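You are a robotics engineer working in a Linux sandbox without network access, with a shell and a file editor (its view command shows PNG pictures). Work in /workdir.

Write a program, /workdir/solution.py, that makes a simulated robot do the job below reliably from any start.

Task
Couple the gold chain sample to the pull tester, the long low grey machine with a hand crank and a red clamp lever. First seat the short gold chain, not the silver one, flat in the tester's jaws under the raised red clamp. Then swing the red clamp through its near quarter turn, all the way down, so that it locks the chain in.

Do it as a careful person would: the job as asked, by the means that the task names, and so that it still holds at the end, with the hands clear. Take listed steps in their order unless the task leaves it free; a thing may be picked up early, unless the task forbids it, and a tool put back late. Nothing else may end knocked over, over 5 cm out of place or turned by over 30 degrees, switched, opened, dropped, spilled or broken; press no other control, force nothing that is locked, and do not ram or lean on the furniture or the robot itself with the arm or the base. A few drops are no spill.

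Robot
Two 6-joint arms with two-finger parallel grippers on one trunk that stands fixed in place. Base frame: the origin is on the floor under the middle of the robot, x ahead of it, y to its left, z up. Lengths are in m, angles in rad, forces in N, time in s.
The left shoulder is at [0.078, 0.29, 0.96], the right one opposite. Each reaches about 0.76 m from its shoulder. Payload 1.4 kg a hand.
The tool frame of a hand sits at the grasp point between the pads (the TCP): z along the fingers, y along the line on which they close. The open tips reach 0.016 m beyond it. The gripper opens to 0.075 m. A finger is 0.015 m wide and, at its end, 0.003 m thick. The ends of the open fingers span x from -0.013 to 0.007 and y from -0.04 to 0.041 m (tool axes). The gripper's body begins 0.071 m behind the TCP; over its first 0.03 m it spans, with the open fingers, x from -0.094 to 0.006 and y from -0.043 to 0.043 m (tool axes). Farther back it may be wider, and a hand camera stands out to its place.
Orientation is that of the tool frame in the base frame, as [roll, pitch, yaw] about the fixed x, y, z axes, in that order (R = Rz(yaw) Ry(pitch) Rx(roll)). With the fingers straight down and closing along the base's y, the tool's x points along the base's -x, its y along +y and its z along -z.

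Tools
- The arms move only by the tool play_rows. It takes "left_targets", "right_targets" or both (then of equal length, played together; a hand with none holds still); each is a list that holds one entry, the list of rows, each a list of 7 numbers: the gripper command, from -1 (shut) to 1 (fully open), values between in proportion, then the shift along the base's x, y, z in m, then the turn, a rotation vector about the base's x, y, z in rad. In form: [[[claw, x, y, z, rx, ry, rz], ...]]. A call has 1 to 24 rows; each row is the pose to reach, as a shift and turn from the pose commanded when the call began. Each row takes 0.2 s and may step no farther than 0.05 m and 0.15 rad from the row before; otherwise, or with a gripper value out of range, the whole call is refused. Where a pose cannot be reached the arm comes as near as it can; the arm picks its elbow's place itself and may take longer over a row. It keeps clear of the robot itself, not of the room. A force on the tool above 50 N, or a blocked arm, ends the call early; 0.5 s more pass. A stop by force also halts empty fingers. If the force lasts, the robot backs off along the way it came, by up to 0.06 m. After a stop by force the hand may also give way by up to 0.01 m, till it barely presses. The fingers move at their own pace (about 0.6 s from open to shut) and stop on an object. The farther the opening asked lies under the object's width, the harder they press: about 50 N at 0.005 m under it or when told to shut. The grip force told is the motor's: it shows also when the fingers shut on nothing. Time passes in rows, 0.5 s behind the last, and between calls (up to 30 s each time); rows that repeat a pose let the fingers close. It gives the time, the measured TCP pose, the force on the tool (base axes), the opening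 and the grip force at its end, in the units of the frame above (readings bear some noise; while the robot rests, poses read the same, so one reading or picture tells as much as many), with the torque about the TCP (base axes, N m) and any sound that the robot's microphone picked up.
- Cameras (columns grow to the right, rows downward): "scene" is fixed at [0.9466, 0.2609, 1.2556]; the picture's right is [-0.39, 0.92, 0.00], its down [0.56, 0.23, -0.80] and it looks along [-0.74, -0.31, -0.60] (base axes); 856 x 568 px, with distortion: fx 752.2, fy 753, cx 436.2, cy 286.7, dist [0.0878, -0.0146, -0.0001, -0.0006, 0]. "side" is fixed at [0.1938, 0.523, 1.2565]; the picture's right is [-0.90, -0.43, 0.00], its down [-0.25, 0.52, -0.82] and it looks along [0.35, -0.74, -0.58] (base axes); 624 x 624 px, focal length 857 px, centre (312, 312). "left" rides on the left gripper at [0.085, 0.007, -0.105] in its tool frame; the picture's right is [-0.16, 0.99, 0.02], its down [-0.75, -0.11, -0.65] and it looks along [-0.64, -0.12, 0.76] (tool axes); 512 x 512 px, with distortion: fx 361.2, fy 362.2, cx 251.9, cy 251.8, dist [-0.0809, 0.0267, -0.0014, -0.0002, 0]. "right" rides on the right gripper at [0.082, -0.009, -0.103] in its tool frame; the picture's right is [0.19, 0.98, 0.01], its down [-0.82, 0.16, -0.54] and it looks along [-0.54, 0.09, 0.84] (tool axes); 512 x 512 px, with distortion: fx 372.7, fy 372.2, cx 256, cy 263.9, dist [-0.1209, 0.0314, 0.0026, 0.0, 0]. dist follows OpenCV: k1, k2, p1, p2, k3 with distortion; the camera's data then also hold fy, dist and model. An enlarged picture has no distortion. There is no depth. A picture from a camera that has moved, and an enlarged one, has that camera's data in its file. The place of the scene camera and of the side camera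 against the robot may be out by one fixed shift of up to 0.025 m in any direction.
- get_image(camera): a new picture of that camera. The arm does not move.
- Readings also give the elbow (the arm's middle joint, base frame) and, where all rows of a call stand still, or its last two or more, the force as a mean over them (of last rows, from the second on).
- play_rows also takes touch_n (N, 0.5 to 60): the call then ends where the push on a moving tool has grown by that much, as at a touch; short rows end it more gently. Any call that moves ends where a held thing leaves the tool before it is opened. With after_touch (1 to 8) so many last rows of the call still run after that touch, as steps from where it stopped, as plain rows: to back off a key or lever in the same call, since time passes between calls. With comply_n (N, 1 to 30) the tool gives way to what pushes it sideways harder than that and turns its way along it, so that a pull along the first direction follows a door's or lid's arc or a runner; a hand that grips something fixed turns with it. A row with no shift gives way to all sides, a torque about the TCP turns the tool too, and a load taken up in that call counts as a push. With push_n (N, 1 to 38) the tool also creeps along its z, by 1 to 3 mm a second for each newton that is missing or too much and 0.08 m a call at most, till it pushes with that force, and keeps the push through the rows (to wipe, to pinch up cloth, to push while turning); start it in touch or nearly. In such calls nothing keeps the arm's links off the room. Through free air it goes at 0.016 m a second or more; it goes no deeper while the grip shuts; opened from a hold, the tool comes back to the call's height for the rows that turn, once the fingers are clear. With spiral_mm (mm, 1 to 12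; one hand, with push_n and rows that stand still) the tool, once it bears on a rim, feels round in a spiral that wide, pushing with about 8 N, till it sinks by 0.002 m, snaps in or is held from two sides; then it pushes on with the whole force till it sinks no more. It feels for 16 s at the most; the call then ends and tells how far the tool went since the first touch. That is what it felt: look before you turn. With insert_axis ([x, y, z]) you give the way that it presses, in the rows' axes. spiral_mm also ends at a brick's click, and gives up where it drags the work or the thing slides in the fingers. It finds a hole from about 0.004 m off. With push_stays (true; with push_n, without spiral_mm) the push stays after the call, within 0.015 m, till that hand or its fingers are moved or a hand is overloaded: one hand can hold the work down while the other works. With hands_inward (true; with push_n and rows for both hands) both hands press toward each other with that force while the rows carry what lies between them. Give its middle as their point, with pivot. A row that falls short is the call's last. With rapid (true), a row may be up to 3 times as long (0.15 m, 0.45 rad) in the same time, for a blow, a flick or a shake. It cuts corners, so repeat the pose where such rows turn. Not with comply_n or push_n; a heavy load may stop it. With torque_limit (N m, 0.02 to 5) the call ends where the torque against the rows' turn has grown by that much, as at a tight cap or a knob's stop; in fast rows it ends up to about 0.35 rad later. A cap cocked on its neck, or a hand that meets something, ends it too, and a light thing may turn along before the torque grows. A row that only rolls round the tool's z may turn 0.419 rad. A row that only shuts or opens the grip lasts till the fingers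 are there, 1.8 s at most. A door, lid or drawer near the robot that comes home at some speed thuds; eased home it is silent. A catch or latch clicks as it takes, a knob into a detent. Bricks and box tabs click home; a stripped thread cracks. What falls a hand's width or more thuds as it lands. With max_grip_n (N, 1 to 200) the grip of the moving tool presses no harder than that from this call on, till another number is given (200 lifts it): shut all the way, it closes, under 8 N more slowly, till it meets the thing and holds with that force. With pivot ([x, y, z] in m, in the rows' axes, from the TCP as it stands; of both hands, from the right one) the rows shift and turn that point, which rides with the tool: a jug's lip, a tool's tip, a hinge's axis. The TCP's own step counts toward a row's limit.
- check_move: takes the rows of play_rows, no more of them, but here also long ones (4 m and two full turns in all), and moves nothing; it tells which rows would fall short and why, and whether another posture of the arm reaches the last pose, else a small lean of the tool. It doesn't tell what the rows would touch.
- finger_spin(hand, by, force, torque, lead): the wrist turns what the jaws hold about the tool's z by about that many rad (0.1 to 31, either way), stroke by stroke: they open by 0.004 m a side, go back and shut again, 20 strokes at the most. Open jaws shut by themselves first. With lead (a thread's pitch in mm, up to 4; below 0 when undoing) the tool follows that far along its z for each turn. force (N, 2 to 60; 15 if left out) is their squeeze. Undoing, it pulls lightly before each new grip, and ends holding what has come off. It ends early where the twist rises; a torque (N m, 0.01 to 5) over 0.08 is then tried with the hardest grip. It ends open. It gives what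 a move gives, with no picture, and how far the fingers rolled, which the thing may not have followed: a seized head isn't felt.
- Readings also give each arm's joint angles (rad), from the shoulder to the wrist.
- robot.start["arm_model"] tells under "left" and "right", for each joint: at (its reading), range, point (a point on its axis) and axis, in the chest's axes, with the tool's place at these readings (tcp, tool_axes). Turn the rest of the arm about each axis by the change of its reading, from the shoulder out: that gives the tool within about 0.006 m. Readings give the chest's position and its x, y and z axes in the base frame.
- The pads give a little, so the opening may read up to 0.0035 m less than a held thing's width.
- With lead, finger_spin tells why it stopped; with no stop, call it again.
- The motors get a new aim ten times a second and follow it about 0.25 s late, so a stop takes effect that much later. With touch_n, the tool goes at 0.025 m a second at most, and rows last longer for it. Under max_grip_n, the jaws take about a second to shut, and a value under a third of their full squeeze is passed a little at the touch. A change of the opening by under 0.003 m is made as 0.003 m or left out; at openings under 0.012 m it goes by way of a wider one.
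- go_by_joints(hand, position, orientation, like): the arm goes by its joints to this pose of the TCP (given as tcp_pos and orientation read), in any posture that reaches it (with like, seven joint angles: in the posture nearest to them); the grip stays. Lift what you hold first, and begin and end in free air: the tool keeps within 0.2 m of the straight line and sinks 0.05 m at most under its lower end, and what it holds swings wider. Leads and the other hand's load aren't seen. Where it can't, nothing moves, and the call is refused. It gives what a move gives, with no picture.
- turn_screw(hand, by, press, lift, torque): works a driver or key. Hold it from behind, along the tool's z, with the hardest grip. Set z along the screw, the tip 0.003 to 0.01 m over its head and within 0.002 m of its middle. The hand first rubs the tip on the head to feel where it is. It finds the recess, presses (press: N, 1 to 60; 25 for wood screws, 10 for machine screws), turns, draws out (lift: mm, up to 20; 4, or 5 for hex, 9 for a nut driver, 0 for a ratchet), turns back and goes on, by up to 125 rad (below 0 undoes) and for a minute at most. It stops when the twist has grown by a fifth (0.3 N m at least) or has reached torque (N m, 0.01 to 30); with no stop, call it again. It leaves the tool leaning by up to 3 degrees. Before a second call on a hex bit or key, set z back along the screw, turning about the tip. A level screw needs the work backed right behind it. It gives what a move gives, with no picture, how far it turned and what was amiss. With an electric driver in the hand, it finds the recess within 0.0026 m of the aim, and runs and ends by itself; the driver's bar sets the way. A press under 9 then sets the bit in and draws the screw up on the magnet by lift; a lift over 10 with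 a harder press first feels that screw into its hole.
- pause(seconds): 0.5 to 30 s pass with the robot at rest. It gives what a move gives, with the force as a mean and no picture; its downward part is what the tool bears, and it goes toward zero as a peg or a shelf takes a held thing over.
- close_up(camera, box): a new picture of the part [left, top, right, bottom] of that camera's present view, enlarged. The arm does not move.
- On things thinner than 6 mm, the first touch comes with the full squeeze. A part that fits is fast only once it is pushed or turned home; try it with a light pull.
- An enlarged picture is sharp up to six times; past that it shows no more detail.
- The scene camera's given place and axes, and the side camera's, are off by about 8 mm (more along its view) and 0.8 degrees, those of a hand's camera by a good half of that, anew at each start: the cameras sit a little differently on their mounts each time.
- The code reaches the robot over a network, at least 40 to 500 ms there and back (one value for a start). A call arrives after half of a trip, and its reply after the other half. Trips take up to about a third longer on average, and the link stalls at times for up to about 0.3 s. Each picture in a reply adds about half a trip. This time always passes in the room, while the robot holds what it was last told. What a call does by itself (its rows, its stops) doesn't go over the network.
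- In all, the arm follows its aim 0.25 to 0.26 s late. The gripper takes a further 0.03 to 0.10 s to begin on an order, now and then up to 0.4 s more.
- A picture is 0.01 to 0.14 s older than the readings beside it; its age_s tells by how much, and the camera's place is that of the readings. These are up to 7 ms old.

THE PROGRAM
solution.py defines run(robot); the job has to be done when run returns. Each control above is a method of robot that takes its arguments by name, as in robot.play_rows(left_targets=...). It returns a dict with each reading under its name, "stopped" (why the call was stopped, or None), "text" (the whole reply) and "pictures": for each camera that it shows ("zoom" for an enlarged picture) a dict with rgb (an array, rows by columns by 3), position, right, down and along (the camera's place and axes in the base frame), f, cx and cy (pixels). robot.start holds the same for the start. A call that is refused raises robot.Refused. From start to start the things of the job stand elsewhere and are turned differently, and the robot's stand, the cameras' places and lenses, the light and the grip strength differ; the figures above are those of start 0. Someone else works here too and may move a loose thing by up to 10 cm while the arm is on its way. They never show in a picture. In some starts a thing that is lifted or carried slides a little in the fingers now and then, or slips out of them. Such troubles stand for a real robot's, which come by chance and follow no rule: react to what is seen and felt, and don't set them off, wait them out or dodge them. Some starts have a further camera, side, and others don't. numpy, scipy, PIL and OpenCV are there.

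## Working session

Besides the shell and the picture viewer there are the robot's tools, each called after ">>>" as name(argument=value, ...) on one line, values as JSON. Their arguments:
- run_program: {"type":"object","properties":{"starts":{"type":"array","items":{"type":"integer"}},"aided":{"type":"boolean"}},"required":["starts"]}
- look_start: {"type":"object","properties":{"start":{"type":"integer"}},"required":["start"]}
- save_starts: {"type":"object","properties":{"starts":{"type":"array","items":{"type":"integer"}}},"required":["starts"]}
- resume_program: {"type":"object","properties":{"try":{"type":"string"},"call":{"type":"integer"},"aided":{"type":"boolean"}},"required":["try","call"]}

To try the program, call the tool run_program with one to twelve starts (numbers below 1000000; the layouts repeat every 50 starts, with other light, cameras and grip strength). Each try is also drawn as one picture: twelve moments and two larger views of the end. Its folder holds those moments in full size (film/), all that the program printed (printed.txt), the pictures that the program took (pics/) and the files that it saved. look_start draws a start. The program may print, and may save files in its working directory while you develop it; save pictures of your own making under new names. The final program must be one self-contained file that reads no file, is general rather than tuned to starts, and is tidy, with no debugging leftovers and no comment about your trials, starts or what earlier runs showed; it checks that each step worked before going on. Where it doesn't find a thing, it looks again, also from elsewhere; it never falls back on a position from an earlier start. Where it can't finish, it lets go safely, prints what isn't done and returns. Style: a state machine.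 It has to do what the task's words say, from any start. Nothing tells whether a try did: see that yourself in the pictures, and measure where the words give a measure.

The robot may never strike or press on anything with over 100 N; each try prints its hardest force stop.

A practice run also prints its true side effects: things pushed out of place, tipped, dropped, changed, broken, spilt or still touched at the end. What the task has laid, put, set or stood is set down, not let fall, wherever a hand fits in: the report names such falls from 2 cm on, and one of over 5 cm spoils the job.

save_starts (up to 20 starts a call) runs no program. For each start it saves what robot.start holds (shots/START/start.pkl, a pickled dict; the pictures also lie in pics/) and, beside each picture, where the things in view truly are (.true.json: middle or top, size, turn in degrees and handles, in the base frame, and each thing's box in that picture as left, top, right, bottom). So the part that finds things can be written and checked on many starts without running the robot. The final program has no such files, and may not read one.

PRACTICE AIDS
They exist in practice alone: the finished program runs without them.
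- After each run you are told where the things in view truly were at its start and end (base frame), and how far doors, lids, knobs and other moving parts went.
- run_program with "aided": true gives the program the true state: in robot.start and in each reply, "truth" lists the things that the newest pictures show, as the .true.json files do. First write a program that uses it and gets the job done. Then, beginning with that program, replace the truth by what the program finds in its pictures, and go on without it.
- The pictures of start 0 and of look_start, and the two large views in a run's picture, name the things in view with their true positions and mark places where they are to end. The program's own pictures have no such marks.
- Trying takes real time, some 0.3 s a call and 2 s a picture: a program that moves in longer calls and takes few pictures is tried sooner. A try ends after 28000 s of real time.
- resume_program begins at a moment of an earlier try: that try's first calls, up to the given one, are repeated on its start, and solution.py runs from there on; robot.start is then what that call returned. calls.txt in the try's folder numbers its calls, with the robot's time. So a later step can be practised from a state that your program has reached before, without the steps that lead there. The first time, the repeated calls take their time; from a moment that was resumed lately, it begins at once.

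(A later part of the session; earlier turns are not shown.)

```bash
cd /workdir && sh dev/mk.sh && wc -l src/*.py solution.py && cat dev/mk.sh dev/q.sh && cat src/h_job.py
```

```text
   113 src/a_geometry.py
   190 src/b_tester.py
   205 src/c_arm.py
   138 src/d_scene.py
   143 src/e_chain.py
   152 src/f_pilot.py
   138 src/g_plan.py
   328 src/h_job.py
  1517 solution.py
  2924 total
cd /workdir && cat src/*.py dev/rec.py dev/trace.py $@ > solution.py && python -m py_compile solution.py
# very compact summary
for d in $(ls -d /workdir/runs/$1_* | sort -t t -k3 -n); do echo "== ${d##*start}"; grep -E "DRAG|SPOIL|^check_chain|^XX|!!|Error" $d/dbg.txt | sed -E 's/tip\[[^]]*\] //; s/check_chain t[0-9]+ c[0-9]+ //; s/judge_chain //; s/ -> .*//; s/op[0-9.]+ //; s/Setback//' | cut -c1-${2:-150} | head -${3:-10}; done


# ---------------------------------------------------------------------------- the job

# Where the bench is searched: arm, point in the tester's frame, distance of the camera.
SEARCH = [("left", -0.10, 0.12, 0.40), ("right", -0.10, -0.10, 0.40), ("left", -0.11, 0.38, 0.38),
          ("left", -0.13, 0.18, 0.26), ("left", 0.02, 0.30, 0.36), ("left", -0.17, 0.55, 0.42),
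          ("right", -0.13, -0.30, 0.36), ("right", -0.13, 0.00, 0.26), ("right", 0.00, 0.00, 0.24)]
OPEN_BENCH = -0.14  # x of the free strip of the bench before the tester
OPEN_BED = -0.02    # x at which the raised clamp leaves room to grip a chain on the tester's bed
BINS_BEGIN = 0.12   # x behind which other chains are stored
SEAT_TOLERANCE = np.array([7 * MM, 5 * MM, 8 * MM, 7 * DEG])  # across, along, up, heading
MOST_VISITS = 12


class Job:
    """The state machine. Each state does one step, checks it and returns the next state."""

    def __init__(self, robot):
        self.robot = robot
        self.scene = Scene()
        self.arms = {hand: Pilot(robot, hand, self.scene) for hand in ("left", "right")}
        self.arm = self.arms["left"]  # the arm at work; the other one is parked
        self.chain = None             # pose of the gold chain when last seen
        self.plan = self.tilts = None
        self.missed = False           # whether the last grip failed
        self.seated = self.latched = self.clamped = False
        self.visits = Counter()

    def run(self):
        for name, picture in sorted(self.robot.start["pictures"].items()):
            self.scene.place(self.arms[name].adopt(picture) if name in self.arms else View(picture))
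        state = self.find_tester
        while state and self.visits[state] < MOST_VISITS:
            self.visits[state] += 1
            try:
                state = state()
            except (Setback, self.robot.Refused) as trouble:
                print(f"Setback in {state.__name__}: {trouble}.")
                state = self.recover
        self.finish()

    # ---- states

    def find_tester(self):
        for arm in self.arms.values():
            arm.park()
        for hand, tilt, heading in itertools.product(self.arms, (30 * DEG, 45 * DEG), (-0.6, 0)):
            if not self.scene.found:
                arm = self.use(self.arms[hand])
                arm.swing(pose((0.36, 0.14 * arm.side, arm.REST_HEIGHT), heading * arm.side * Z) @ tilted(tilt))
                arm.look()
        if not self.scene.found:
            raise Setback("the pull tester is not to be seen")
        return self.check_clamp

    def check_clamp(self):
        """Look at the jaws. The clamp has to be raised till the chain is seated, and then down."""
        for distance, arm in itertools.product((0.28, 0.36), self.nearest_arms(np.zeros(3))):
            view = self.view_of(np.zeros(3), distance, [arm])
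            if view and self.scene.read_clamp(view):
                break
        else:
            raise Setback("the clamp is not to be seen")
        if self.seated and self.spot_chain(view, (0, 0), 0.15):
            ends_hidden = self.scene.clamp < CLAMP_RAISED - 20 * DEG
            self.seated = self.in_seat(self.chain, slack=np.array([2, 10 if ends_hidden else 2, 2, 2]))
        if self.seated:
            self.clamped = self.scene.clamp < (7 if self.latched else 2) * DEG
            return None if self.clamped else self.reach_handle
        if self.scene.clamp < CLAMP_RAISED / 2:
            raise Setback("the clamp is down with no chain seen under it")
        return self.find_chain

    def find_chain(self):
        places = [([self.arms[hand]], x, y, distance) for hand, x, y, distance in SEARCH]
        if self.chain is not None:
            places.insert(0, (None, *self.chain[:2, 3], 0.3))
        for arms, x, y, distance in places:
            view = self.view_of(np.array([x, y, self.scene.tester.bench]), distance, arms)
            if view and self.spot_chain(view, (x, y), 0.45):
                view = self.view_of(self.chain[:3, 3], 0.24)
                if view and self.spot_chain(view, self.chain[:2, 3], 0.16):
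                    return self.judge_chain
        raise Setback("the gold chain is not to be seen")

    def judge_chain(self):
        """Go on to the clamp if the chain lies in its seat; else plan the chain's next move."""
        moves = self.visits[self.lay_chain] + self.visits[self.shove_chain]
        self.seated = self.in_seat(self.chain, slack=np.interp(moves, (3, 8), (1, 1.5)))
        if self.seated:
            return self.check_clamp
        self.plan = self.next_move()
        if not np.isfinite(self.plan.cost):
            raise Setback("the gold chain lies where the fingers cannot get at it")
        return self.reach_chain

    def reach_chain(self):
        """Come down over the chain, looking on the way whether it still lies there."""
        arm, hold = self.calibrated(self.plan.arm), self.plan.hold
        arm.travel(self.plan.source @ pose(Z * HOVER) @ hold, 0 if self.plan.shoved else PICK_OPENING)
        for height in [20 * MM] if self.plan.shoved else [20 * MM, 0]:
            expected = self.chain
            if not self.spot_chain(arm.look(), expected[:2, 3], 0.15, least_shown=0.6):
                return self.find_chain
            self.chain = facing(self.chain, expected)
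            moved = difference(self.chain, expected)
            if length(moved[:3]) > 15 * MM or length(moved[3:]) > 10 * DEG:
                return self.judge_chain
            self.plan = self.plan._replace(source=self.chain @ inverse(expected) @ self.plan.source)
            if height:
                arm.glide(self.plan.source @ pose(Z * height) @ hold)
        return self.shove_chain if self.plan.shoved else self.pick_chain

    def shove_chain(self):
        """Slide the chain with the shut fingertips: into its seat, or out to where it can be gripped."""
        arm, source = self.arm, self.plan.source
        if arm.touch_down(source @ self.plan.hold) > 8 * MM:
            raise Setback("the fingertips do not get down to the gold chain")
        arm.slide(self.plan.target @ self.plan.hold)
        arm.glide(pose(Z * 20 * MM) @ arm.tool)
        arm.glide(pose(source[:3, 2] * 45 * MM) @ arm.tool)
        arm.set_fingers(PICK_OPENING)
        return self.check_chain

    def pick_chain(self):
        """Touch down round the chain, again with the fingers nearly shut, and then grip and lift it."""
        arm, grip, self.missed = self.arm, self.plan.source @ self.plan.hold, True
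        if not self.on_bed():
            arm.touch_down(grip)
        arm.set_fingers(self.scene.tester.chain[1] + 5 * MM, max_grip_n=CHAIN_GRIP)
        height = arm.touch_down(grip)
        arm.set_fingers(0)
        arm.load = inverse(pose(Z * np.clip(height, 0, 4 * MM) * arm.view.locked) @ self.plan.hold)
        self.check_grip()
        arm.glide(self.plan.source @ pose(Z * 40 * MM) @ self.plan.hold)
        self.gauge_load()
        self.missed = False
        return self.carry_chain

    def carry_chain(self):
        arm = self.arm
        before_seat = pose(-0.11 * X) @ self.plan.target @ inverse(arm.load)
        if self.in_seat(self.plan.target) and arm.route(before_seat) is not None:
            arm.travel(before_seat)
            self.check_grip()
        arm.travel(self.plan.target @ pose(Z * HOVER) @ inverse(arm.load))
        self.gauge_load()
        return self.lay_chain

    def lay_chain(self):
        """Set the chain down on its lower edge, so that it tips flat onto its place, and let go."""
        arm, target = self.arm, self.plan.target
        target = pose(target[:3, 2] * (X + Y) * 10 * MM) @ target
        arm.glide(target @ pose(Z * 15 * MM) @ inverse(arm.load))
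        if arm.touch_down(target @ inverse(arm.load)) > 8 * MM:
            raise Setback("the gold chain does not get down to its place")
        arm.slide(target @ inverse(arm.load))
        self.check_grip()
        arm.load = None
        arm.set_fingers(RELEASE_OPENING)
        arm.glide(pose(target[:3, 2] * (HOVER + 10 * MM)) @ arm.tool)
        return self.check_chain

    def check_chain(self):
        if self.spot_chain(self.arm.look(), self.chain[:2, 3], 0.1):
            return self.judge_chain
        return self.find_chain

    def reach_handle(self):
        arm, self.tilts = plan_clamping(list(self.arms.values()))
        self.calibrated(arm).travel(self.on_handle(HANDLE_GAP), 0)
        self.scene.read_clamp(arm.look())
        arm.glide(self.on_handle(HANDLE_GAP / 3))
        arm.settle(self.on_handle(HANDLE_GAP / 3))
        return self.swing_clamp

    def swing_clamp(self):
        """Press the handle along its arc, no harder than needed, till the clamp is home."""
        arm, scene, tester, clicks = self.arm, self.scene, self.scene.tester, self.arm.clicks
        push = LIGHT_PUSH
        for _ in range(60):
            angle, tool = scene.clamp, self.on_handle()
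            onward = unit(tester.handle(angle - 10 * DEG) - tester.handle(angle))
            arm.glide(tool, push * unit(tool[:3, 0] + 0.6 * onward))
            scene.clamp = np.clip(tester.clamp_angle(carry(arm.tool, HANDLE_IN_TOOL)), 0, CLAMP_RAISED)
            self.latched = arm.clicks > clicks
            if self.latched and scene.clamp < 10 * DEG or push >= HARD_PUSH:
                break
            if length(difference(self.on_handle(), arm.tool)[:3]) > 25 * MM:
                raise Setback("the fingers have slid off the clamp's handle")
            push = np.clip(push + 1.5 - 0.25 * (angle - scene.clamp) / DEG, LIGHT_PUSH, HARD_PUSH)
        arm.glide(self.on_handle(HANDLE_GAP))
        return self.check_clamp

    def recover(self):
        """Let go and begin anew, with another margin round the hands so that the plans differ."""
        self.let_go(self.arm)
        for arm in self.arms.values():
            arm.caution = 0.04 * (self.visits[self.recover] % 3)
        return self.check_clamp if self.scene.found else self.find_tester

    def finish(self):
        for action in [lambda: self.let_go(self.arm)] + [arm.park for arm in self.arms.values()]:
            try:
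                action()
            except (Setback, self.robot.Refused) as trouble:
                print(f"While clearing the hands: {trouble}.")
        if self.clamped:
            print("Done: the gold chain lies in the jaws and the red clamp is down on it.")
        elif self.seated:
            print("Not done: the gold chain lies in the jaws, but the clamp is not seen to be down.")
        else:
            print("Not done: the gold chain is neither seated in the jaws nor clamped.")

    # ---- steps that the states share

    def use(self, arm):
        if arm is not self.arm:
            self.arm.park()
            self.arm = arm
        return arm

    def calibrated(self, arm):
        """Take up an arm for fine work, once it has had two looks at the tester."""
        for point, distance in ((-0.05 * X, 0.34), (-0.03 * X, 0.26)):
            if arm.fixes < 2:
                self.view_of(point, distance, [arm])
        return self.use(arm)

    def nearest_arms(self, point):
        """Both arms, first the one that is handier for a point."""
        return sorted(self.arms.values(), key=lambda arm: abs(arm.bearing(point)) - 0.3 * (arm is self.arm))

    def view_of(self, point, distance, arms=None):
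        """A picture of a point by a hand's camera, or None if no hand gets to see it."""
        for arm in arms or self.nearest_arms(point):
            for tool in arm.viewpoints(point, distance)[:5]:
                if arm.route(tool) is not None:
                    self.use(arm).travel(tool)
                    arm.set_fingers(FULL_OPENING)
                    return arm.look()
        return None

    def spot_chain(self, view, near, reach, least_shown=0.75):
        """Note the gold chain's pose if a view shows it on the tester or on the bench near a place."""
        tester, found = self.scene.tester, []
        areas = [(tester.bench, near, reach)]
        if view.locked:
            areas += [(0, (0, 0), (0.06, 0.07)), (tester.ledge, (-0.047, 0), (0.025, 0.25))]
        for level, middle, extent in areas:
            top = TopView(view, tester, pose([*middle, level + tester.chain[2] / 2]), extent)
            found += [bar for bar in top.gold_chains(least_shown)
                      if abs(tester.level(bar.pose[:3, 3]) - level) < 3 * MM and bar.pose[0, 3] < BINS_BEGIN]
        if found:
            self.chain = max(found, key=lambda bar: bar.merit).pose
        return bool(found)

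    def next_move(self):
        """Seat the chain in one go if that is handy; else bring it to a better place first."""
        arms, tester, chain = list(self.arms.values()), self.scene.tester, self.chain
        plan = plan_seating(arms, chain)
        awkward = self.missed and abs(plan.source[2, 1]) > 3 * DEG
        if self.on_bed():
            goal, awkward = seat_of(tester), awkward or self.in_seat(chain, slack=3.5)
        else:
            goal = pose(X * np.clip(OPEN_BENCH - chain[0, 3], -30 * MM, 30 * MM)) @ chain
            if plan.cost > 1.8 and not hemmed_in(tester, chain[None], HOLDS[:, 1]).all():
                relay = self.relay(arms)
                plan = relay if relay and relay.cost + 0.5 < plan.cost else plan
        if awkward or not np.isfinite(plan.cost):
            shove, self.missed = plan_shove(arms, chain, goal), False
            plan = shove if np.isfinite(shove.cost) else plan
        return plan

    def relay(self, arms):
        """A plan to put the chain on the bare bench before the tester, where both hands reach."""
        tester = self.scene.tester
        between = carry(inverse(self.scene.frame()), self.scene.state[:3] * (X + Z))[1]
        plane = pose([OPEN_BENCH, between - 0.03, tester.bench + tester.chain[2] / 2])
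        view = self.view_of(plane[:3, 3], 0.36)
        spots = TopView(view, tester, plane, (0.09, 0.24)).bare_spots(50 * MM) if view else []
        return plan_relay(arms, self.chain, spots) if len(spots) else None

    def on_bed(self):
        return self.scene.tester.level(self.chain[:3, 3]) > self.scene.tester.ledge

    def in_seat(self, chain, slack=1.0):
        off = np.r_[chain[:3, 3] - seat_of(self.scene.tester)[:3, 3], chain[0, 0]]
        return bool((np.abs(off) < slack * SEAT_TOLERANCE).all())

    def check_grip(self):
        self.chain = self.arm.tool @ self.arm.load
        if not 0.65 < self.arm.opening / self.scene.tester.chain[1] < 1.3:
            raise Setback("the gold chain is not held by its edges")

    def gauge_load(self):
        """See how far the held chain lies along the fingers from where it should."""
        arm = self.arm
        top = TopView(arm.look(), self.scene.tester, arm.tool @ arm.load, (0.09, 0.02))
        bars = [Sighting(top, complex(*top.middle) + slid, 0) for slid in (-24, 0, 24)]
        slides = np.array([(inverse(top.plane) @ bar.pose)[0, 3] for bar in bars])
        merits = [bar.merit for bar in bars] - 1.5 * np.abs(slides)
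        if merits.max() > 0.23:
            arm.load = arm.load @ pose(X * slides[merits.argmax()])
        self.check_grip()

    def on_handle(self, gap=0.0):
        return on_handle(self.scene.tester, self.scene.clamp, self.tilts, gap)

    def let_go(self, arm):
        """Set down a chain that is still held; then ease off, open the fingers and draw back."""
        if arm.load is not None and arm.opening > 3 * MM:
            back = self.plan.source @ inverse(arm.load)
            if length(difference(back, arm.tool)[:3]) > 20 * MM:
                arm.travel(self.plan.source @ pose(Z * 30 * MM) @ inverse(arm.load))
                arm.touch_down(back)
        if arm.load is not None:
            self.chain, arm.load = arm.tool @ arm.load, None
        if arm.asked_opening < RELEASE_OPENING:
            arm.swing(arm.pose, 8 * MM)
            arm.set_fingers(np.clip(1.6 * arm.opening, RELEASE_OPENING, FULL_OPENING))
        if self.scene.found and arm.clearance(arm.tool, arm.opening) < 25 * MM:
            arm.glide(arm.tool @ pose(-Z * HOVER))


def run(robot):
    Job(robot).run()
```

```bash
cd /workdir && cat src/f_pilot.py src/g_plan.py
```

```text
# ---------------------------------------------------------------------------- moving about

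class Setback(Exception):
    """A step did not work."""


class Pilot(Arm):
    """An arm steered by true tool poses in the tester's frame."""

    STAND = (0.12, 1.05)  # base x and z up to which the robot's own stand and shoulders reach
    REST_HEIGHT = 1.13

    def __init__(self, robot, hand, scene):
        super().__init__(robot, hand)
        self.scene = scene
        self.load = None    # pose of a held chain in the tool's frame
        self.fixes = 0      # how often its camera has seen the tester, which calibrates the arm
        self.caution = 0.0  # room kept round the hand, per distance from the fingertips
        self.rest = pose((0.3, 0.4 * self.side, self.REST_HEIGHT), 0.4 * self.side * Z) @ tilted(40 * DEG)

    @property
    def tool(self):
        return self.scene.hand(self)

    def reaches(self, tools, spare=0.06):
        return self.scene.joints(self, tools, spare)[1]

    def bearing(self, point):
        """Heading from the arm's base to a point."""
        way = point - carry(inverse(self.scene.frame()), self.points[0])
        return np.arctan2(way[..., 1], way[..., 0])

    def clearance(self, tools, opening, load=None):
        """Least distance of the hand at each pose from the tester, the bench and the robot's stand."""
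        centres, radii = hand_spheres(opening)
        radii = radii + self.caution * length(centres - FINGERTIP)
        if load is not None:
            links = carry(load, np.outer(np.linspace(-0.5, 0.5, 5), CHAIN_SIZE * X))
            centres, radii = np.r_[centres, links], np.r_[radii, np.zeros(5)]
        points = carry(tools, centres)
        ahead = (carry(self.scene.frame(), points)[..., ::2] - self.STAND).max(-1)
        return (np.minimum(self.scene.tester.distance(points), ahead) - radii).min(-1)

    def look(self):
        view = self.adopt(self.robot.get_image(camera=self.hand)["pictures"][self.hand])
        self.scene.place(view)
        self.fixes += view.locked
        return view

    def follow(self, path, stride, opening=None):
        self.renew_command()
        return self.sweep(self.scene.joints(self, path[1:])[0], stride, opening)

    def route(self, goal):
        """The lowest and straightest path to a goal that keeps clear of things, or None."""
        ends = np.array([self.tool, goal])
        share = np.linspace(0, 1, 41)[:, None]
        first, last = self.solve(self.scene.frame() @ ends)[0]
        swung = inverse(self.scene.frame()) @ self.forward(first + share * (last - first))
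        bow = swung[:, :3, 3] - (ends[0, :3, 3] * (1 - share) + ends[1, :3, 3] * share)
        ramp = np.minimum(1, 4 * np.minimum(share, 1 - share))
        at_ends = np.minimum(self.clearance(ends, self.opening, self.load), 20 * MM) - 2 * MM
        needed = np.interp(share[:, 0], (0, 0.3, 0.7, 1), (at_ends[0], 18 * MM, 18 * MM, at_ends[1]))
        for lift, back, straight in grid((0, 0.03, 0.06, 0.1, 0.15), (0, 0.04, 0.08), (1, 0)):
            path = pose(ramp * (lift * Z - back * X) - straight * bow) @ swung
            if (self.reaches(path[3:], 0.0).all()
                    and (self.clearance(path, self.opening, self.load) >= needed).all()):
                return path
        return None

    def travel(self, goal, opening=None):
        path = self.route(goal)
        if path is None:
            raise Setback(f"the {self.hand} hand has no free way")
        if not self.follow(path, 0.04 if self.load is None else 0.025, opening):
            raise Setback(f"the {self.hand} arm was stopped on its way")

    def glide(self, goal, push=(0, 0, 0)):
        """Go a short way, slowly, and there push with a force on whatever holds the tool."""
        joints = self.scene.joints(self, goal)[0]
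        joints += self.strain(joints, self.scene.frame()[:3, :3] @ push)
        if not self.swing(self.forward(np.clip(joints, *self.limits)), 8 * MM):
            raise Setback(f"the {self.hand} hand was stopped")

    def nudge(self, step):
        """Shift and turn the commanded pose by a small step in the tester's axes."""
        step = (np.reshape(step, (2, 3)) @ self.scene.frame()[:3, :3].T).ravel()
        return self.swing(advanced(self.command, step), 4 * MM)

    def correction(self, goal):
        """A cautious step that makes up for what the soft joints fall short of a goal."""
        bounds = np.repeat([6 * MM, 2 * DEG], 3)
        return np.clip(0.85 * difference(goal, self.tool), -bounds, bounds)

    def settle(self, goal):
        for _ in range(3):
            if length(self.correction(goal)[:3]) > 3 * MM:
                self.nudge(self.correction(goal))

    def touch_down(self, goal):
        """Lower the tool, steering it over a goal, till it sinks no more. Its height over the goal."""
        for _ in range(14):
            step, before = self.correction(goal), self.tool[2, 3] - goal[2, 3]
            step[2] = -np.clip(0.6 * before, 4 * MM, 15 * MM)
            if not self.nudge(step):
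                break
            height = self.tool[2, 3] - goal[2, 3]
            strain = self.pose[2, 3] - self.command[2, 3]
            if before - height < 1.2 * MM and strain > np.clip(height + 6 * MM, 9 * MM, 18 * MM):
                return height
        raise Setback(f"the {self.hand} hand did not come to rest where it was lowered")

    def slide(self, goal):
        """Steer the tool to a goal along what it has touched down on, pressing less where it sticks."""
        for _ in range(20):
            step = self.correction(goal)
            strain = length(difference(self.command, self.pose)[:2])
            if length(step[:2]) < 1.2 * MM or strain > 45 * MM:
                break
            step[2] = 2 * MM * (strain > 15 * MM)
            if not self.nudge(step):
                raise Setback(f"the {self.hand} hand was stopped")
        slack = difference(self.pose, self.command) * [1, 1, 0, 1, 1, 1]
        if length(slack[:2]) > 6 * MM:
            self.swing(advanced(self.command, 0.8 * slack), 8 * MM)

    def rise(self):
        """Lift the hand high over where it is; this needs no knowledge of the bench."""
        way = self.command[:3, 3] - self.points[0]
        heading, out = np.arctan2(way[1], way[0]), np.clip(length(way[:2]), 0.28, 0.5)
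        above = pose(self.points[0] * (X + Y), heading * Z) @ pose((out, 0, self.REST_HEIGHT))
        return any(self.swing(above @ tilted(25 * DEG + 1.8 * (out - 0.2))) for _ in range(2))

    def park(self):
        if length(self.pose[:3, 3] - self.rest[:3, 3]) < 0.05:
            return
        path = self.route(inverse(self.scene.frame()) @ self.rest) if self.scene.found else None
        if path is None or not self.follow(path, 0.04):
            if not (self.rise() and self.swing(self.rest)):
                raise Setback(f"the {self.hand} arm cannot get out of the way")

    def viewpoints(self, target, distance):
        """Tool poses from which the camera sees a point well clear of the fingers, best first."""
        options = grid(np.arange(-10, 60, 10) * DEG, np.arange(-60, 61, 20) * DEG, (1, 0.85, 1.2, 1.5))
        tilt, swing, farther = options.T
        sight = carry(self.mount, np.outer(farther * distance, unit(np.array([0, -0.3, 1]))))
        tools = pose(target) @ turned(Z, self.bearing(target) + swing) @ tilted(tilt) @ pose(-sight)
        good = self.reaches(tools) & (self.clearance(tools, FULL_OPENING) > 45 * MM)
        cost = np.abs(tilt) + 0.5 * np.abs(self.bearing(target) / 2 + swing) + 2 * np.abs(np.log(farther))
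        return tools[good][cost[good].argsort()]


# ---------------------------------------------------------------------------- planning

PICK_OPENING = 32 * MM
RELEASE_OPENING = 21 * MM
CHAIN_GRIP = 45                # N
LIGHT_PUSH, HARD_PUSH = 3, 32  # N, on the clamp's handle
HOVER, HANDLE_GAP = 50 * MM, 35 * MM
HOLDS = grid(np.arange(-20, 46, 5) * DEG, np.array([0, -14, 14, -28, 28]) * MM)  # pitch, off middle
PICK_ROLLS = np.arange(-10, 11, 5) * DEG
SEAT_ROLLS = np.arange(-55, 56, 5) * DEG
SHOVE_GAP = 11.5 * MM    # from a chain's middle line to shut fingertips that touch its side
SWIVEL_RADIUS = 30 * MM  # tells how much a chain turns when it is pushed off its middle
HANDLE_IN_TOOL = np.array([12.5, 0.0, -6.0]) * MM  # under the fingers' straight edge

Plan = namedtuple("Plan", "cost arm hold source target shoved", defaults=[False])


def hold_of(pitch, off_middle):
    """The tool in the frame of a chain that its fingertips hold by the long edges."""
    height = (FINGER_BACK - FINGERTIP[0]) * np.abs(np.sin(pitch)) - CHAIN_SIZE[2] / 2
    return pose(np.outer(off_middle, X) + np.outer(height, Z)) @ tilted(pitch) @ pose(-FINGERTIP)


def rolled(chains, roll):
    """Lying chains, tipped onto one long edge."""
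    _, half_width, half_height = CHAIN_SIZE / 2
    lift = half_width * np.abs(np.sin(roll)) - half_height * (1 - np.cos(roll))
    return chains @ pose(np.multiply.outer(lift, Z)) @ turned(X, roll)


def facing(chain, other):
    """A chain's pose, turned end for end if that brings it nearer to another one."""
    return chain if chain[:3, 0] @ other[:3, 0] > 0 else chain @ turned(Z, np.pi)


def seat_of(tester):
    return pose(Z * tester.chain / 2) @ turned(Z, np.pi / 2)


def stances(arm, chains, holds, rolls, opening):
    """For each lying chain and hold: the cost and the frame of the arm's best way to stand over it.

    The frame is the chain's, turned end for end or not, and rolled as far as the hand has to lean.
    """
    flip, roll = grid((0, np.pi), rolls).T
    frames = rolled(chains[:, None] @ turned(Z, flip), roll)
    tools, hovers = ((frames[:, None] @ pose(Z * height) @ holds[:, None]).reshape(-1, 4, 4)
                     for height in (0, HOVER))
    good = arm.reaches(tools) & arm.reaches(hovers, 0.04)
    cost = np.full(len(tools), np.inf)
    if good.any():
        room = np.minimum(arm.clearance(tools[good], opening), arm.clearance(hovers[good], opening))
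        cramped = np.interp(room / MM, (1, 5, 10), (0.4, 0.1, 0)) + 0.1 * ~arm.reaches(tools[good], 0.13)
        cost[good] = np.where(room > 1 * MM, cramped, np.inf)
    cost = cost.reshape(len(chains), len(holds), -1) + np.abs(roll)
    return cost.min(2), frames[np.arange(len(chains))[:, None], cost.argmin(2)]


def hemmed_in(tester, chains, off_middle):
    """For each lying chain and place along it: whether an open finger would land on the tester."""
    beside = grid((-10 * MM, 10 * MM), np.array([-1, 1]) * (PICK_OPENING / 2 + 6 * MM), [0])
    points = carry(chains[:, None] @ pose(np.outer(off_middle, X)), beside)
    return (tester.distance(points) < 0).any(-1)


def plan_move(arm, sources, targets, rolls, holds=HOLDS, extra_cost=0):
    """For each lying chain, the arm's best plan to bring it to one of some targets."""
    awkward = np.where(hemmed_in(arm.scene.tester, sources, holds[:, 1]), np.inf, np.abs(holds) @ [0.4, 15])
    holds = hold_of(*holds.T)
    pick_cost, picks = stances(arm, sources, holds, PICK_ROLLS if len(sources) == 1 else [0], PICK_OPENING)
    put_cost, puts = stances(arm, targets, holds, rolls, RELEASE_OPENING)
    put_cost = put_cost + np.reshape(extra_cost, (-1, 1))
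    costs = 3 * pick_cost + put_cost.min(0) + awkward
    return [Plan(cost[i], arm, holds[i], frames[i], puts[put_cost[:, i].argmin(), i])
            for cost, frames, i in zip(costs, picks, costs.argmin(1))]


def plan_seating(arms, chain):
    seat = seat_of(arms[0].scene.tester)[None]
    return min((plan_move(arm, chain[None], seat, SEAT_ROLLS)[0] for arm in arms), key=lambda plan: plan.cost)


def plan_relay(arms, chain, spots):
    """Bring a chain to the one of some bare spots from where it is best seated."""
    seat = seat_of(arms[0].scene.tester)[None]
    places = (pose(spots)[:, None] @ turned(Z, np.arange(0, 180, 20) * DEG)).reshape(-1, 4, 4)
    plain_holds = grid(np.arange(0, 26, 5) * DEG, [0])
    onward = np.min([[plan.cost for plan in plan_move(arm, places, seat, SEAT_ROLLS, plain_holds)]
                     for arm in arms], 0)
    best = np.argsort(onward + 0.5 * length(places[:, :3, 3] - chain[:3, 3]))[:150]
    rolls = np.array([-30, -15, 0, 15, 30]) * DEG
    return min((plan_move(arm, chain[None], places[best], rolls, HOLDS, onward[best])[0] for arm in arms),
               key=lambda plan: plan.cost)


def plan_shove(arms, chain, goal):
    """Slide a chain toward a goal with the shut fingertips, set against its side or else on top."""
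    tester = arms[0].scene.tester
    move = inverse(chain) @ facing(goal, chain)
    lever = SWIVEL_RADIUS ** 2 * turn_of(move)[2] / (move[1, 3] or 1e-6)
    part = X * np.clip(lever, -28 * MM, 28 * MM)
    way = (carry(move, part) - part) * (X + Y)
    beside = -np.sign(way[1]) * SHOVE_GAP * Y
    footing = tester.level(carry(chain, part + 1.6 * beside)) >= tester.level(chain[:3, 3])
    starts = chain @ pose([part + 1.4 * beside, part] + Z * tester.chain)
    strokes = np.array([way - 0.4 * beside, way]) @ chain[:3, :3].T
    penalties = [[0 if footing and abs(way[1]) > abs(way[0]) else np.inf], [0.7]]
    pitches = np.unique(HOLDS[:, 0])
    holds, plans = hold_of(pitches, 0 * pitches), []
    for arm in arms:
        costs, frames = stances(arm, starts, holds, SEAT_ROLLS, 0)
        costs += 0.6 * np.abs(pitches) + penalties
        start, i = best = np.unravel_index(costs.argmin(), costs.shape)
        plans.append(Plan(costs[best], arm, holds[i], frames[best], pose(strokes[start]) @ frames[best], True))
    return min(plans, key=lambda plan: plan.cost)


def on_handle(tester, angle, tilts, gap=0.0):
    """The fingers laid over the clamp's handle; tilts are those with the clamp shut and raised."""
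    tilt = np.interp(angle, (0, CLAMP_RAISED), tilts)
    return pose(tester.handle(angle) + gap * (Z - X / 3)) @ tilted(tilt) @ pose(-HANDLE_IN_TOOL)


def plan_clamping(arms):
    """The arm and the tilts with which the clamp is best swung down."""
    tester, angles = arms[0].scene.tester, np.linspace(0, CLAMP_RAISED, 9)
    options = []
    for arm, tilts in itertools.product(arms, grid(np.arange(25, 66, 5), np.arange(20, 91, 5)) * DEG):
        path = np.r_[on_handle(tester, angles, tilts), on_handle(tester, angles, tilts, HANDLE_GAP)]
        if arm.reaches(path, 0.03).all() and arm.clearance(path, 0).min() > -8 * MM:
            cost = (np.abs(tilts - 35 * DEG).mean() + 0.3 * np.ptp(tilts) + abs(arm.bearing(np.zeros(3)))
                    + sum(0.2 for spare in (0.07, 0.15) if not arm.reaches(path, spare).all()))
            options.append((cost, arm, tilts))
    if not options:
        raise Setback("the clamp is out of reach")
    return min(options, key=lambda option: option[0])[1:]
```

```bash
cd /workdir && cat src/a_geometry.py src/b_tester.py
```

```text
"""Seat the gold chain in the pull tester's jaws and swing the red clamp down on it.

The job is a state machine (class Job). All planning is done in the tester's frame: the origin
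is the middle of the seat, x points away from the robot, y along the machine toward its gauge,
z up. Every picture is registered on a box model of the tester, which also calibrates the arms.
"""
import contextlib
import itertools
from collections import Counter, namedtuple

import cv2
import numpy as np
from scipy.spatial.transform import Rotation

MM = 0.001
DEG = np.pi / 180
X, Y, Z = np.eye(3)


# ---------------------------------------------------------------------------- poses and cameras

def pose(shift=(0, 0, 0), turn=(0, 0, 0)):
    """4 x 4 pose (or a stack of them) from a shift and a rotation vector."""
    shift, turn = np.broadcast_arrays(np.asarray(shift, float), np.asarray(turn, float))
    out = np.zeros(shift.shape[:-1] + (4, 4))
    out[..., :3, :3] = Rotation.from_rotvec(turn.copy()).as_matrix()
    out[..., :3, 3] = shift
    out[..., 3, 3] = 1
    return out


def turned(axis, angle):
    return pose(turn=np.multiply.outer(angle, axis))


def turn_of(frame):
    return Rotation.from_matrix(frame[..., :3, :3]).as_rotvec()


def inverse(frame):
    return np.linalg.inv(frame)


def carry(frame, points):
    """Points given in a frame (or in each of a stack of frames), seen from outside it."""
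    points = np.asarray(points, float)
    origin = frame[..., :3, 3] if points.ndim == 1 else frame[..., None, :3, 3]
    return points @ np.swapaxes(frame[..., :3, :3], -1, -2) + origin


def difference(goal, start):
    """Shift and turn, in the outer axes, that lead from one pose to another."""
    return np.concatenate([goal[..., :3, 3] - start[..., :3, 3], turn_of(goal @ inverse(start))], -1)


def advanced(start, step):
    """The pose that a shift and turn, in the outer axes, lead to."""
    out = pose(turn=step[..., 3:]) @ start
    out[..., :3, 3] = start[..., :3, 3] + step[..., :3]
    return out


def length(vectors):
    return np.linalg.norm(vectors, axis=-1)


def unit(vectors):
    return vectors / np.maximum(length(vectors), 1e-12)[..., None]


def grid(*values):
    return np.array(list(itertools.product(*values)), float)


def sample(image, pixels, border=cv2.BORDER_REPLICATE):
    """Values of a picture at a two-dimensional array of pixel positions."""
    return cv2.remap(image, np.clip(pixels, -9999, 9999).astype(np.float32), None,
                     cv2.INTER_LINEAR, borderMode=border)


def log_colour(rgb):
    return np.log(np.asarray(rgb, np.float32) + 15)


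class View:
    """One picture with its lens."""

    def __init__(self, picture):
        self.rgb = np.ascontiguousarray(picture["rgb"], np.uint8)
        self.focal = np.array([picture["f"], picture.get("fy", picture["f"])], float)
        self.centre = np.array([picture["cx"], picture["cy"]]) - 0.5
        self.dist = np.array(picture.get("dist", np.zeros(5)), float)
        axes = np.array([picture["right"], picture["down"], picture["along"]], float).T
        self.told = pose(picture["position"], turn_of(axes))  # base frame, as reported
        self.pose = None                                      # tester frame, once registered
        self.clear = np.ones(self.rgb.shape[:2], np.float32)  # 0 where the fingers are
        self.arm = None                                       # the arm that the camera rides on
        self.locked = False                                   # whether the tester's model fitted

    def project(self, points, frame=None):
        """Pixels of points, for the camera at the given pose (by default its registered one)."""
        local = carry(inverse(self.pose if frame is None else frame), points)
        depth = np.maximum(local[..., 2], 1e-4)
        x, y = local[..., 0] / depth, local[..., 1] / depth
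        k1, k2, p1, p2 = self.dist[:4]
        r2 = np.minimum(x * x + y * y, 2.0)
        gain = 1 + r2 * (k1 + r2 * k2) + 2 * np.clip(p1 * y + p2 * x, -0.1, 0.1)
        return np.stack([x * gain + p2 * r2, y * gain + p1 * r2], -1) * self.focal + self.centre

    def shows(self, pixels):
        return sample(self.clear, pixels, cv2.BORDER_CONSTANT) > 0.99


# ---------------------------------------------------------------------------- the tester's shape

BLACK, GREY, STEEL = (40, 40, 40), (105, 110, 115), (120, 116, 110)
BLUE, WHITE, RED, BENCH = (35, 80, 160), (190, 195, 175), (190, 45, 50), (190, 145, 40)

# Rounded boxes in mm at scale 1: x range, y range, z range, radius of the edges, colour.
FIXED_PARTS = {
    "plate": (-56.8, 62.2, -210.2, 210.2, -48.6, -40.6, 0.8, BLACK),
    "bed": (-37.4, 42.6, -185.7, 185.7, -40.3, 0.2, 3.3, GREY),
    "gauge": (-32.6, 37.9, 70.4, 180.6, 0.8, 45.7, 9.2, BLUE),
    "headstock": (-32.3, 37.6, -183.2, -148.0, 0.2, 71.1, 3.1, GREY),
    "fixed jaw": (-22.2, 27.5, 47.7, 68.3, 0.6, 20.2, 0.6, STEEL),
    "moving jaw": (-22.1, 27.3, -74.4, -50.3, 0.3, 37.0, 1.3, STEEL),
    "left post": (30.5, 42.5, 29.8, 40.4, -0.5, 23.4, 2.2, STEEL),
    "right post": (30.5, 42.5, -40.4, -29.8, -0.5, 23.4, 2.2, STEEL),
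    "label": (-38.1, -38.0, -70.4, 70.4, -31.7, -8.9, 0.0, WHITE),
    "display": (-16.6, 5.8, 105.2, 165.7, 47.9, 48.0, 0.0, WHITE),
    "bezel": (-20.0, 9.4, 101.6, 169.2, 45.9, 47.5, 0.0, BLACK),
    "switch plate": (-4.2, 29.5, 74.5, 96.2, 46.1, 47.0, 0.0, BLACK),
    "switch": (0.0, 26.0, 78.0, 92.0, 48.2, 57.0, 2.0, RED),
    "spindle": (-2.5, 7.5, -148.0, -74.4, 24.0, 34.0, 4.9, STEEL),
    "crank": (-10.0, 16.0, -252.0, -183.2, -14.0, 61.0, 6.0, BLACK),
    "left bolt": (-53.0, -37.0, 190.0, 206.0, -40.6, -33.0, 3.0, STEEL),
    "right bolt": (-53.0, -37.0, -206.0, -190.0, -40.6, -33.0, 3.0, STEEL),
}
# The clamp's parts, measured from its hinge with the clamp shut.
CLAMP_PARTS = {
    "left bar": (-58.6, -9.9, 27.8, 38.6, -10.0, 0.6, 0.2, BLACK),
    "right bar": (-58.6, -9.9, -38.6, -27.8, -10.0, 0.6, 0.2, BLACK),
    "cross bar": (-67.9, -56.7, -42.2, 42.2, 0.0, 7.6, 1.3, BLACK),
    "stem": (-80.0, -66.0, -5.0, 5.0, 2.0, 9.0, 1.5, BLACK),
    "handle": (-91.0, -77.6, -30.0, 30.0, 7.2, 20.6, 6.7, RED),
}
ROUGH_PARTS = ("switch", "spindle", "crank", "left bolt", "right bolt", "stem")  # edges unused
PART_NAMES = list(FIXED_PARTS) + list(CLAMP_PARTS)
HINGE = np.array([37.1, 0.0, 16.1]) * MM
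HANDLE = np.array([-84.3, 0.0, 13.9]) * MM
CLAMP_RAISED = 80 * DEG
CHAIN_SIZE = np.array([82.0, 13.0, 6.0]) * MM
LINK_PITCH, LINK_RADIUS = 11.3 * MM, 5.2 * MM


class Tester:
    """The tester's boxes at a horizontal scale, a vertical scale and an angle of the clamp."""

    def __init__(self, wide, tall, clamp):
        parts = list(FIXED_PARTS.values()) + list(CLAMP_PARTS.values())
        sizes = np.array([part[:7] for part in parts]) * MM
        self.scale = np.array([wide, wide, tall])
        self.low, self.high = sizes[:, 0:6:2] * self.scale, sizes[:, 1:6:2] * self.scale
        self.radius = sizes[:, 6] * (wide + tall) / 2
        self.colours = log_colour([part[7] for part in parts] + [BENCH])
        self.frames = np.array([np.eye(4)] * len(FIXED_PARTS) + [self.hinge(clamp)] * len(CLAMP_PARTS))
        self.bench = self.low[PART_NAMES.index("plate"), 2]
        self.ledge = self.high[PART_NAMES.index("plate"), 2]
        self.chain = CHAIN_SIZE * self.scale

    def hinge(self, angle):
        return pose(HINGE * self.scale) @ turned(Y, angle)

    def handle(self, angle):
        return carry(self.hinge(angle), HANDLE * self.scale)

    def clamp_angle(self, handle):
        """The clamp's angle with its handle at a point."""
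        now, shut = handle - HINGE * self.scale, HANDLE * self.scale
        return np.arctan2(now[2], -now[0]) - np.arctan2(shut[2], -shut[0])

    def level(self, point):
        """Height of the bench, the base plate or the bed, whichever lies under a point."""
        under = ((self.low[:2] < point) & (point < self.high[:2]))[:, :2].all(1)
        return self.high[:2, 2][under].max(initial=self.bench)

    def cast(self, eye, points):
        """For each part and point: how far (1 = at the point) the line of sight gets into it."""
        turns = self.frames[:, :3, :3]
        start = (eye - self.frames[:, None, :3, 3]) @ turns
        way = (points - eye) @ turns
        way[np.abs(way) < 1e-9] = 1e-9
        trim = 0.15 * self.radius[:, None]
        a = ((self.low + trim)[:, None] - start) / way
        b = ((self.high - trim)[:, None] - start) / way
        enter, leave = np.minimum(a, b).max(-1), np.maximum(a, b).min(-1)
        return np.where((enter <= leave) & (enter > 0), enter, np.inf)

    def distance(self, points):
        """Distance of points from the nearest part or the bench; negative inside."""
        nearest = points[..., 2] - self.bench
        fixed, swung = (np.moveaxis(carry(inverse(self.frames[i]), points), -1, 0).copy() for i in (0, -1))
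        for i, (low, high) in enumerate(zip(self.low, self.high)):
            out = [np.maximum(a - along, along - b)
                   for a, b, along in zip(low, high, fixed if i < len(FIXED_PARTS) else swung)]
            outside = np.sqrt(sum(np.maximum(side, 0) ** 2 for side in out))
            nearest = np.minimum(nearest, outside + np.minimum(np.max(out, 0), 0))
        return nearest

    def outline(self, view):
        """Samples of the parts' visible outlines, as a dict of arrays; None if there are few."""
        eye = view.pose[:3, 3]
        used = [i for i, name in enumerate(PART_NAMES) if name not in ROUGH_PARTS]
        part, axis, first, second = grid(used, range(3), (-1, 1), (-1, 1)).astype(int).T
        along = np.eye(3)[axis]
        side = np.roll(along, 1, 1) * first[:, None] + np.roll(along, 2, 1) * second[:, None]
        half = (self.high - self.low)[part] / 2 - self.radius[part, None]
        middle = (self.high + self.low)[part] / 2 + side * half
        sight = middle - carry(inverse(self.frames), eye)[part]
        outward = unit(np.cross(along, sight))
        outward *= np.sign((outward * side).sum(1))[:, None]
        span = 2 * (half * along).sum(1)
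        count = np.clip(span * view.focal[0] / length(sight) / 7, 2, 40).astype(int)
        count *= (outward * side >= 0).all(1) & (span > 6 * MM)

        edge = np.repeat(np.arange(len(count)), count)
        share = np.concatenate([(np.arange(n) + 0.5) / n - 0.5 for n in count if n])
        part = part[edge]
        local = (middle[edge] + outward[edge] * self.radius[part, None]
                 + along[edge] * (span[edge] * share)[:, None])
        turns, origins = self.frames[part, :3, :3], self.frames[part, :3, 3]
        along, outward, points, heights = (np.einsum("nij,nj->ni", turns, v)
                                           for v in (along[edge], outward[edge], local, local * Z))
        points, heights = points + origins, heights + origins * Z

        depth = np.maximum((points - eye) @ view.pose[:3, 2], 1e-3)
        step = np.maximum(1.5 * depth / view.focal[0], 0.6 * MM + 0.3 * self.radius[part])
        step = step[:, None] * outward
        inside, outside = self.cast(eye, points - step), self.cast(eye, points + step)
        own = (part, np.arange(len(part)))
        inside[own], outside[own] = np.minimum(inside[own], 1), np.inf
        behind = np.where(np.isfinite(outside.min(0)), outside.argmin(0), -1)
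        pixels = view.project(points)
        seen = ((depth > 0.03) & view.shows(pixels[None])[0] & (inside.argmin(0) == part)
                & (outside.min(0) > 1 - 12 * MM / depth))
        if seen.sum() < 10:
            return None
        normals = unit(view.project(points + along * 1e-4) - pixels)[:, ::-1] * [1, -1]
        normals *= np.sign(((view.project(points + step) - pixels) * normals).sum(1))[:, None]
        found = dict(part=part, pixels=pixels, normals=normals,
                     per_wide=(points - heights) / self.scale[0], per_tall=heights / self.scale[2],
                     contrast=self.colours[behind] - self.colours[part])
        return {name: values[seen] for name, values in found.items()}


def find_edges(view, outline, reach):
    """For each outline sample: how far along its normal the picture's edge lies, and a weight."""
    image = cv2.GaussianBlur(log_colour(view.rgb), (0, 0), max(0.7, reach / 12))
    pixels, normals, contrast = outline["pixels"], outline["normals"], outline["contrast"]
    stride = 0.5 if reach < 5 else 1.0
    steps = np.arange(-reach - 2 * stride, reach + 2.1 * stride, stride)
    line = pixels[:, None] + steps[:, None] * normals[:, None]
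    tangents = (normals[:, ::-1] * [1, -1])[:, None]
    profile = np.mean([sample(image, line + k * tangents) for k in (-2, 0, 2)], 0)
    slope = np.gradient(profile, stride, axis=1)
    signed = length(contrast) > 0.5
    score = np.where(signed[:, None], (slope * unit(contrast)[:, None]).sum(2), length(slope))
    before, here, after = score[:, :-2], score[:, 1:-1], score[:, 2:]
    peaks = here * ((here >= before) & (here > after)) * np.exp(-0.5 * (steps[1:-1] / reach) ** 2)
    peaks *= view.shows(line[:, 1:-1])
    best = (np.arange(len(peaks)), peaks.argmax(1))
    curve = np.minimum(before[best] - 2 * here[best] + after[best], -1e-6)
    offset = steps[1:-1][best[1]] + stride * np.clip((before[best] - after[best]) / (2 * curve), -1, 1)
    weight = np.clip(peaks[best] / 0.15, 0, 1) * (peaks[best] > 0.03) * np.where(signed, 1, 0.5)
    return offset, weight


def edges_met(view, outline):
    """Which outline samples lie on an edge of the picture."""
    offset, weight = find_edges(view, outline, 3)
    return (weight > 0) & (np.abs(offset) < 1.3)


def gauge_sightings(view):
    """Pixel and apparent size of each blue blob that frames a pale display."""
    hsv = cv2.cvtColor(cv2.GaussianBlur(view.rgb, (0, 0), 0.8), cv2.COLOR_RGB2HSV)
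    blue = cv2.inRange(hsv, (98, 100, 30), (124, 255, 255))
    blue = cv2.morphologyEx(blue, cv2.MORPH_OPEN, np.ones((2, 2), np.uint8))
    found = []
    for contour in cv2.findContours(blue, cv2.RETR_EXTERNAL, cv2.CHAIN_APPROX_SIMPLE)[0]:
        if cv2.contourArea(contour) < 150:
            continue
        hull = cv2.fillConvexPoly(np.zeros_like(blue), cv2.convexHull(contour), 1) > 0
        green = view.rgb[..., 1]
        pale = hull & (hsv[..., 1] < 90) & (green > 1.5 * np.median(green[hull & (blue > 0)]))
        count, _, stats, centres = cv2.connectedComponentsWithStats(pale.astype(np.uint8))
        if count > 1:
            largest = 1 + stats[1:, cv2.CC_STAT_AREA].argmax()
            if 0.03 < stats[largest, cv2.CC_STAT_AREA] / hull.sum() < 0.3:
                found.append((centres[largest], np.sqrt(hull.sum())))
    return sorted(found, key=lambda sighting: -sighting[1])[:3]
```

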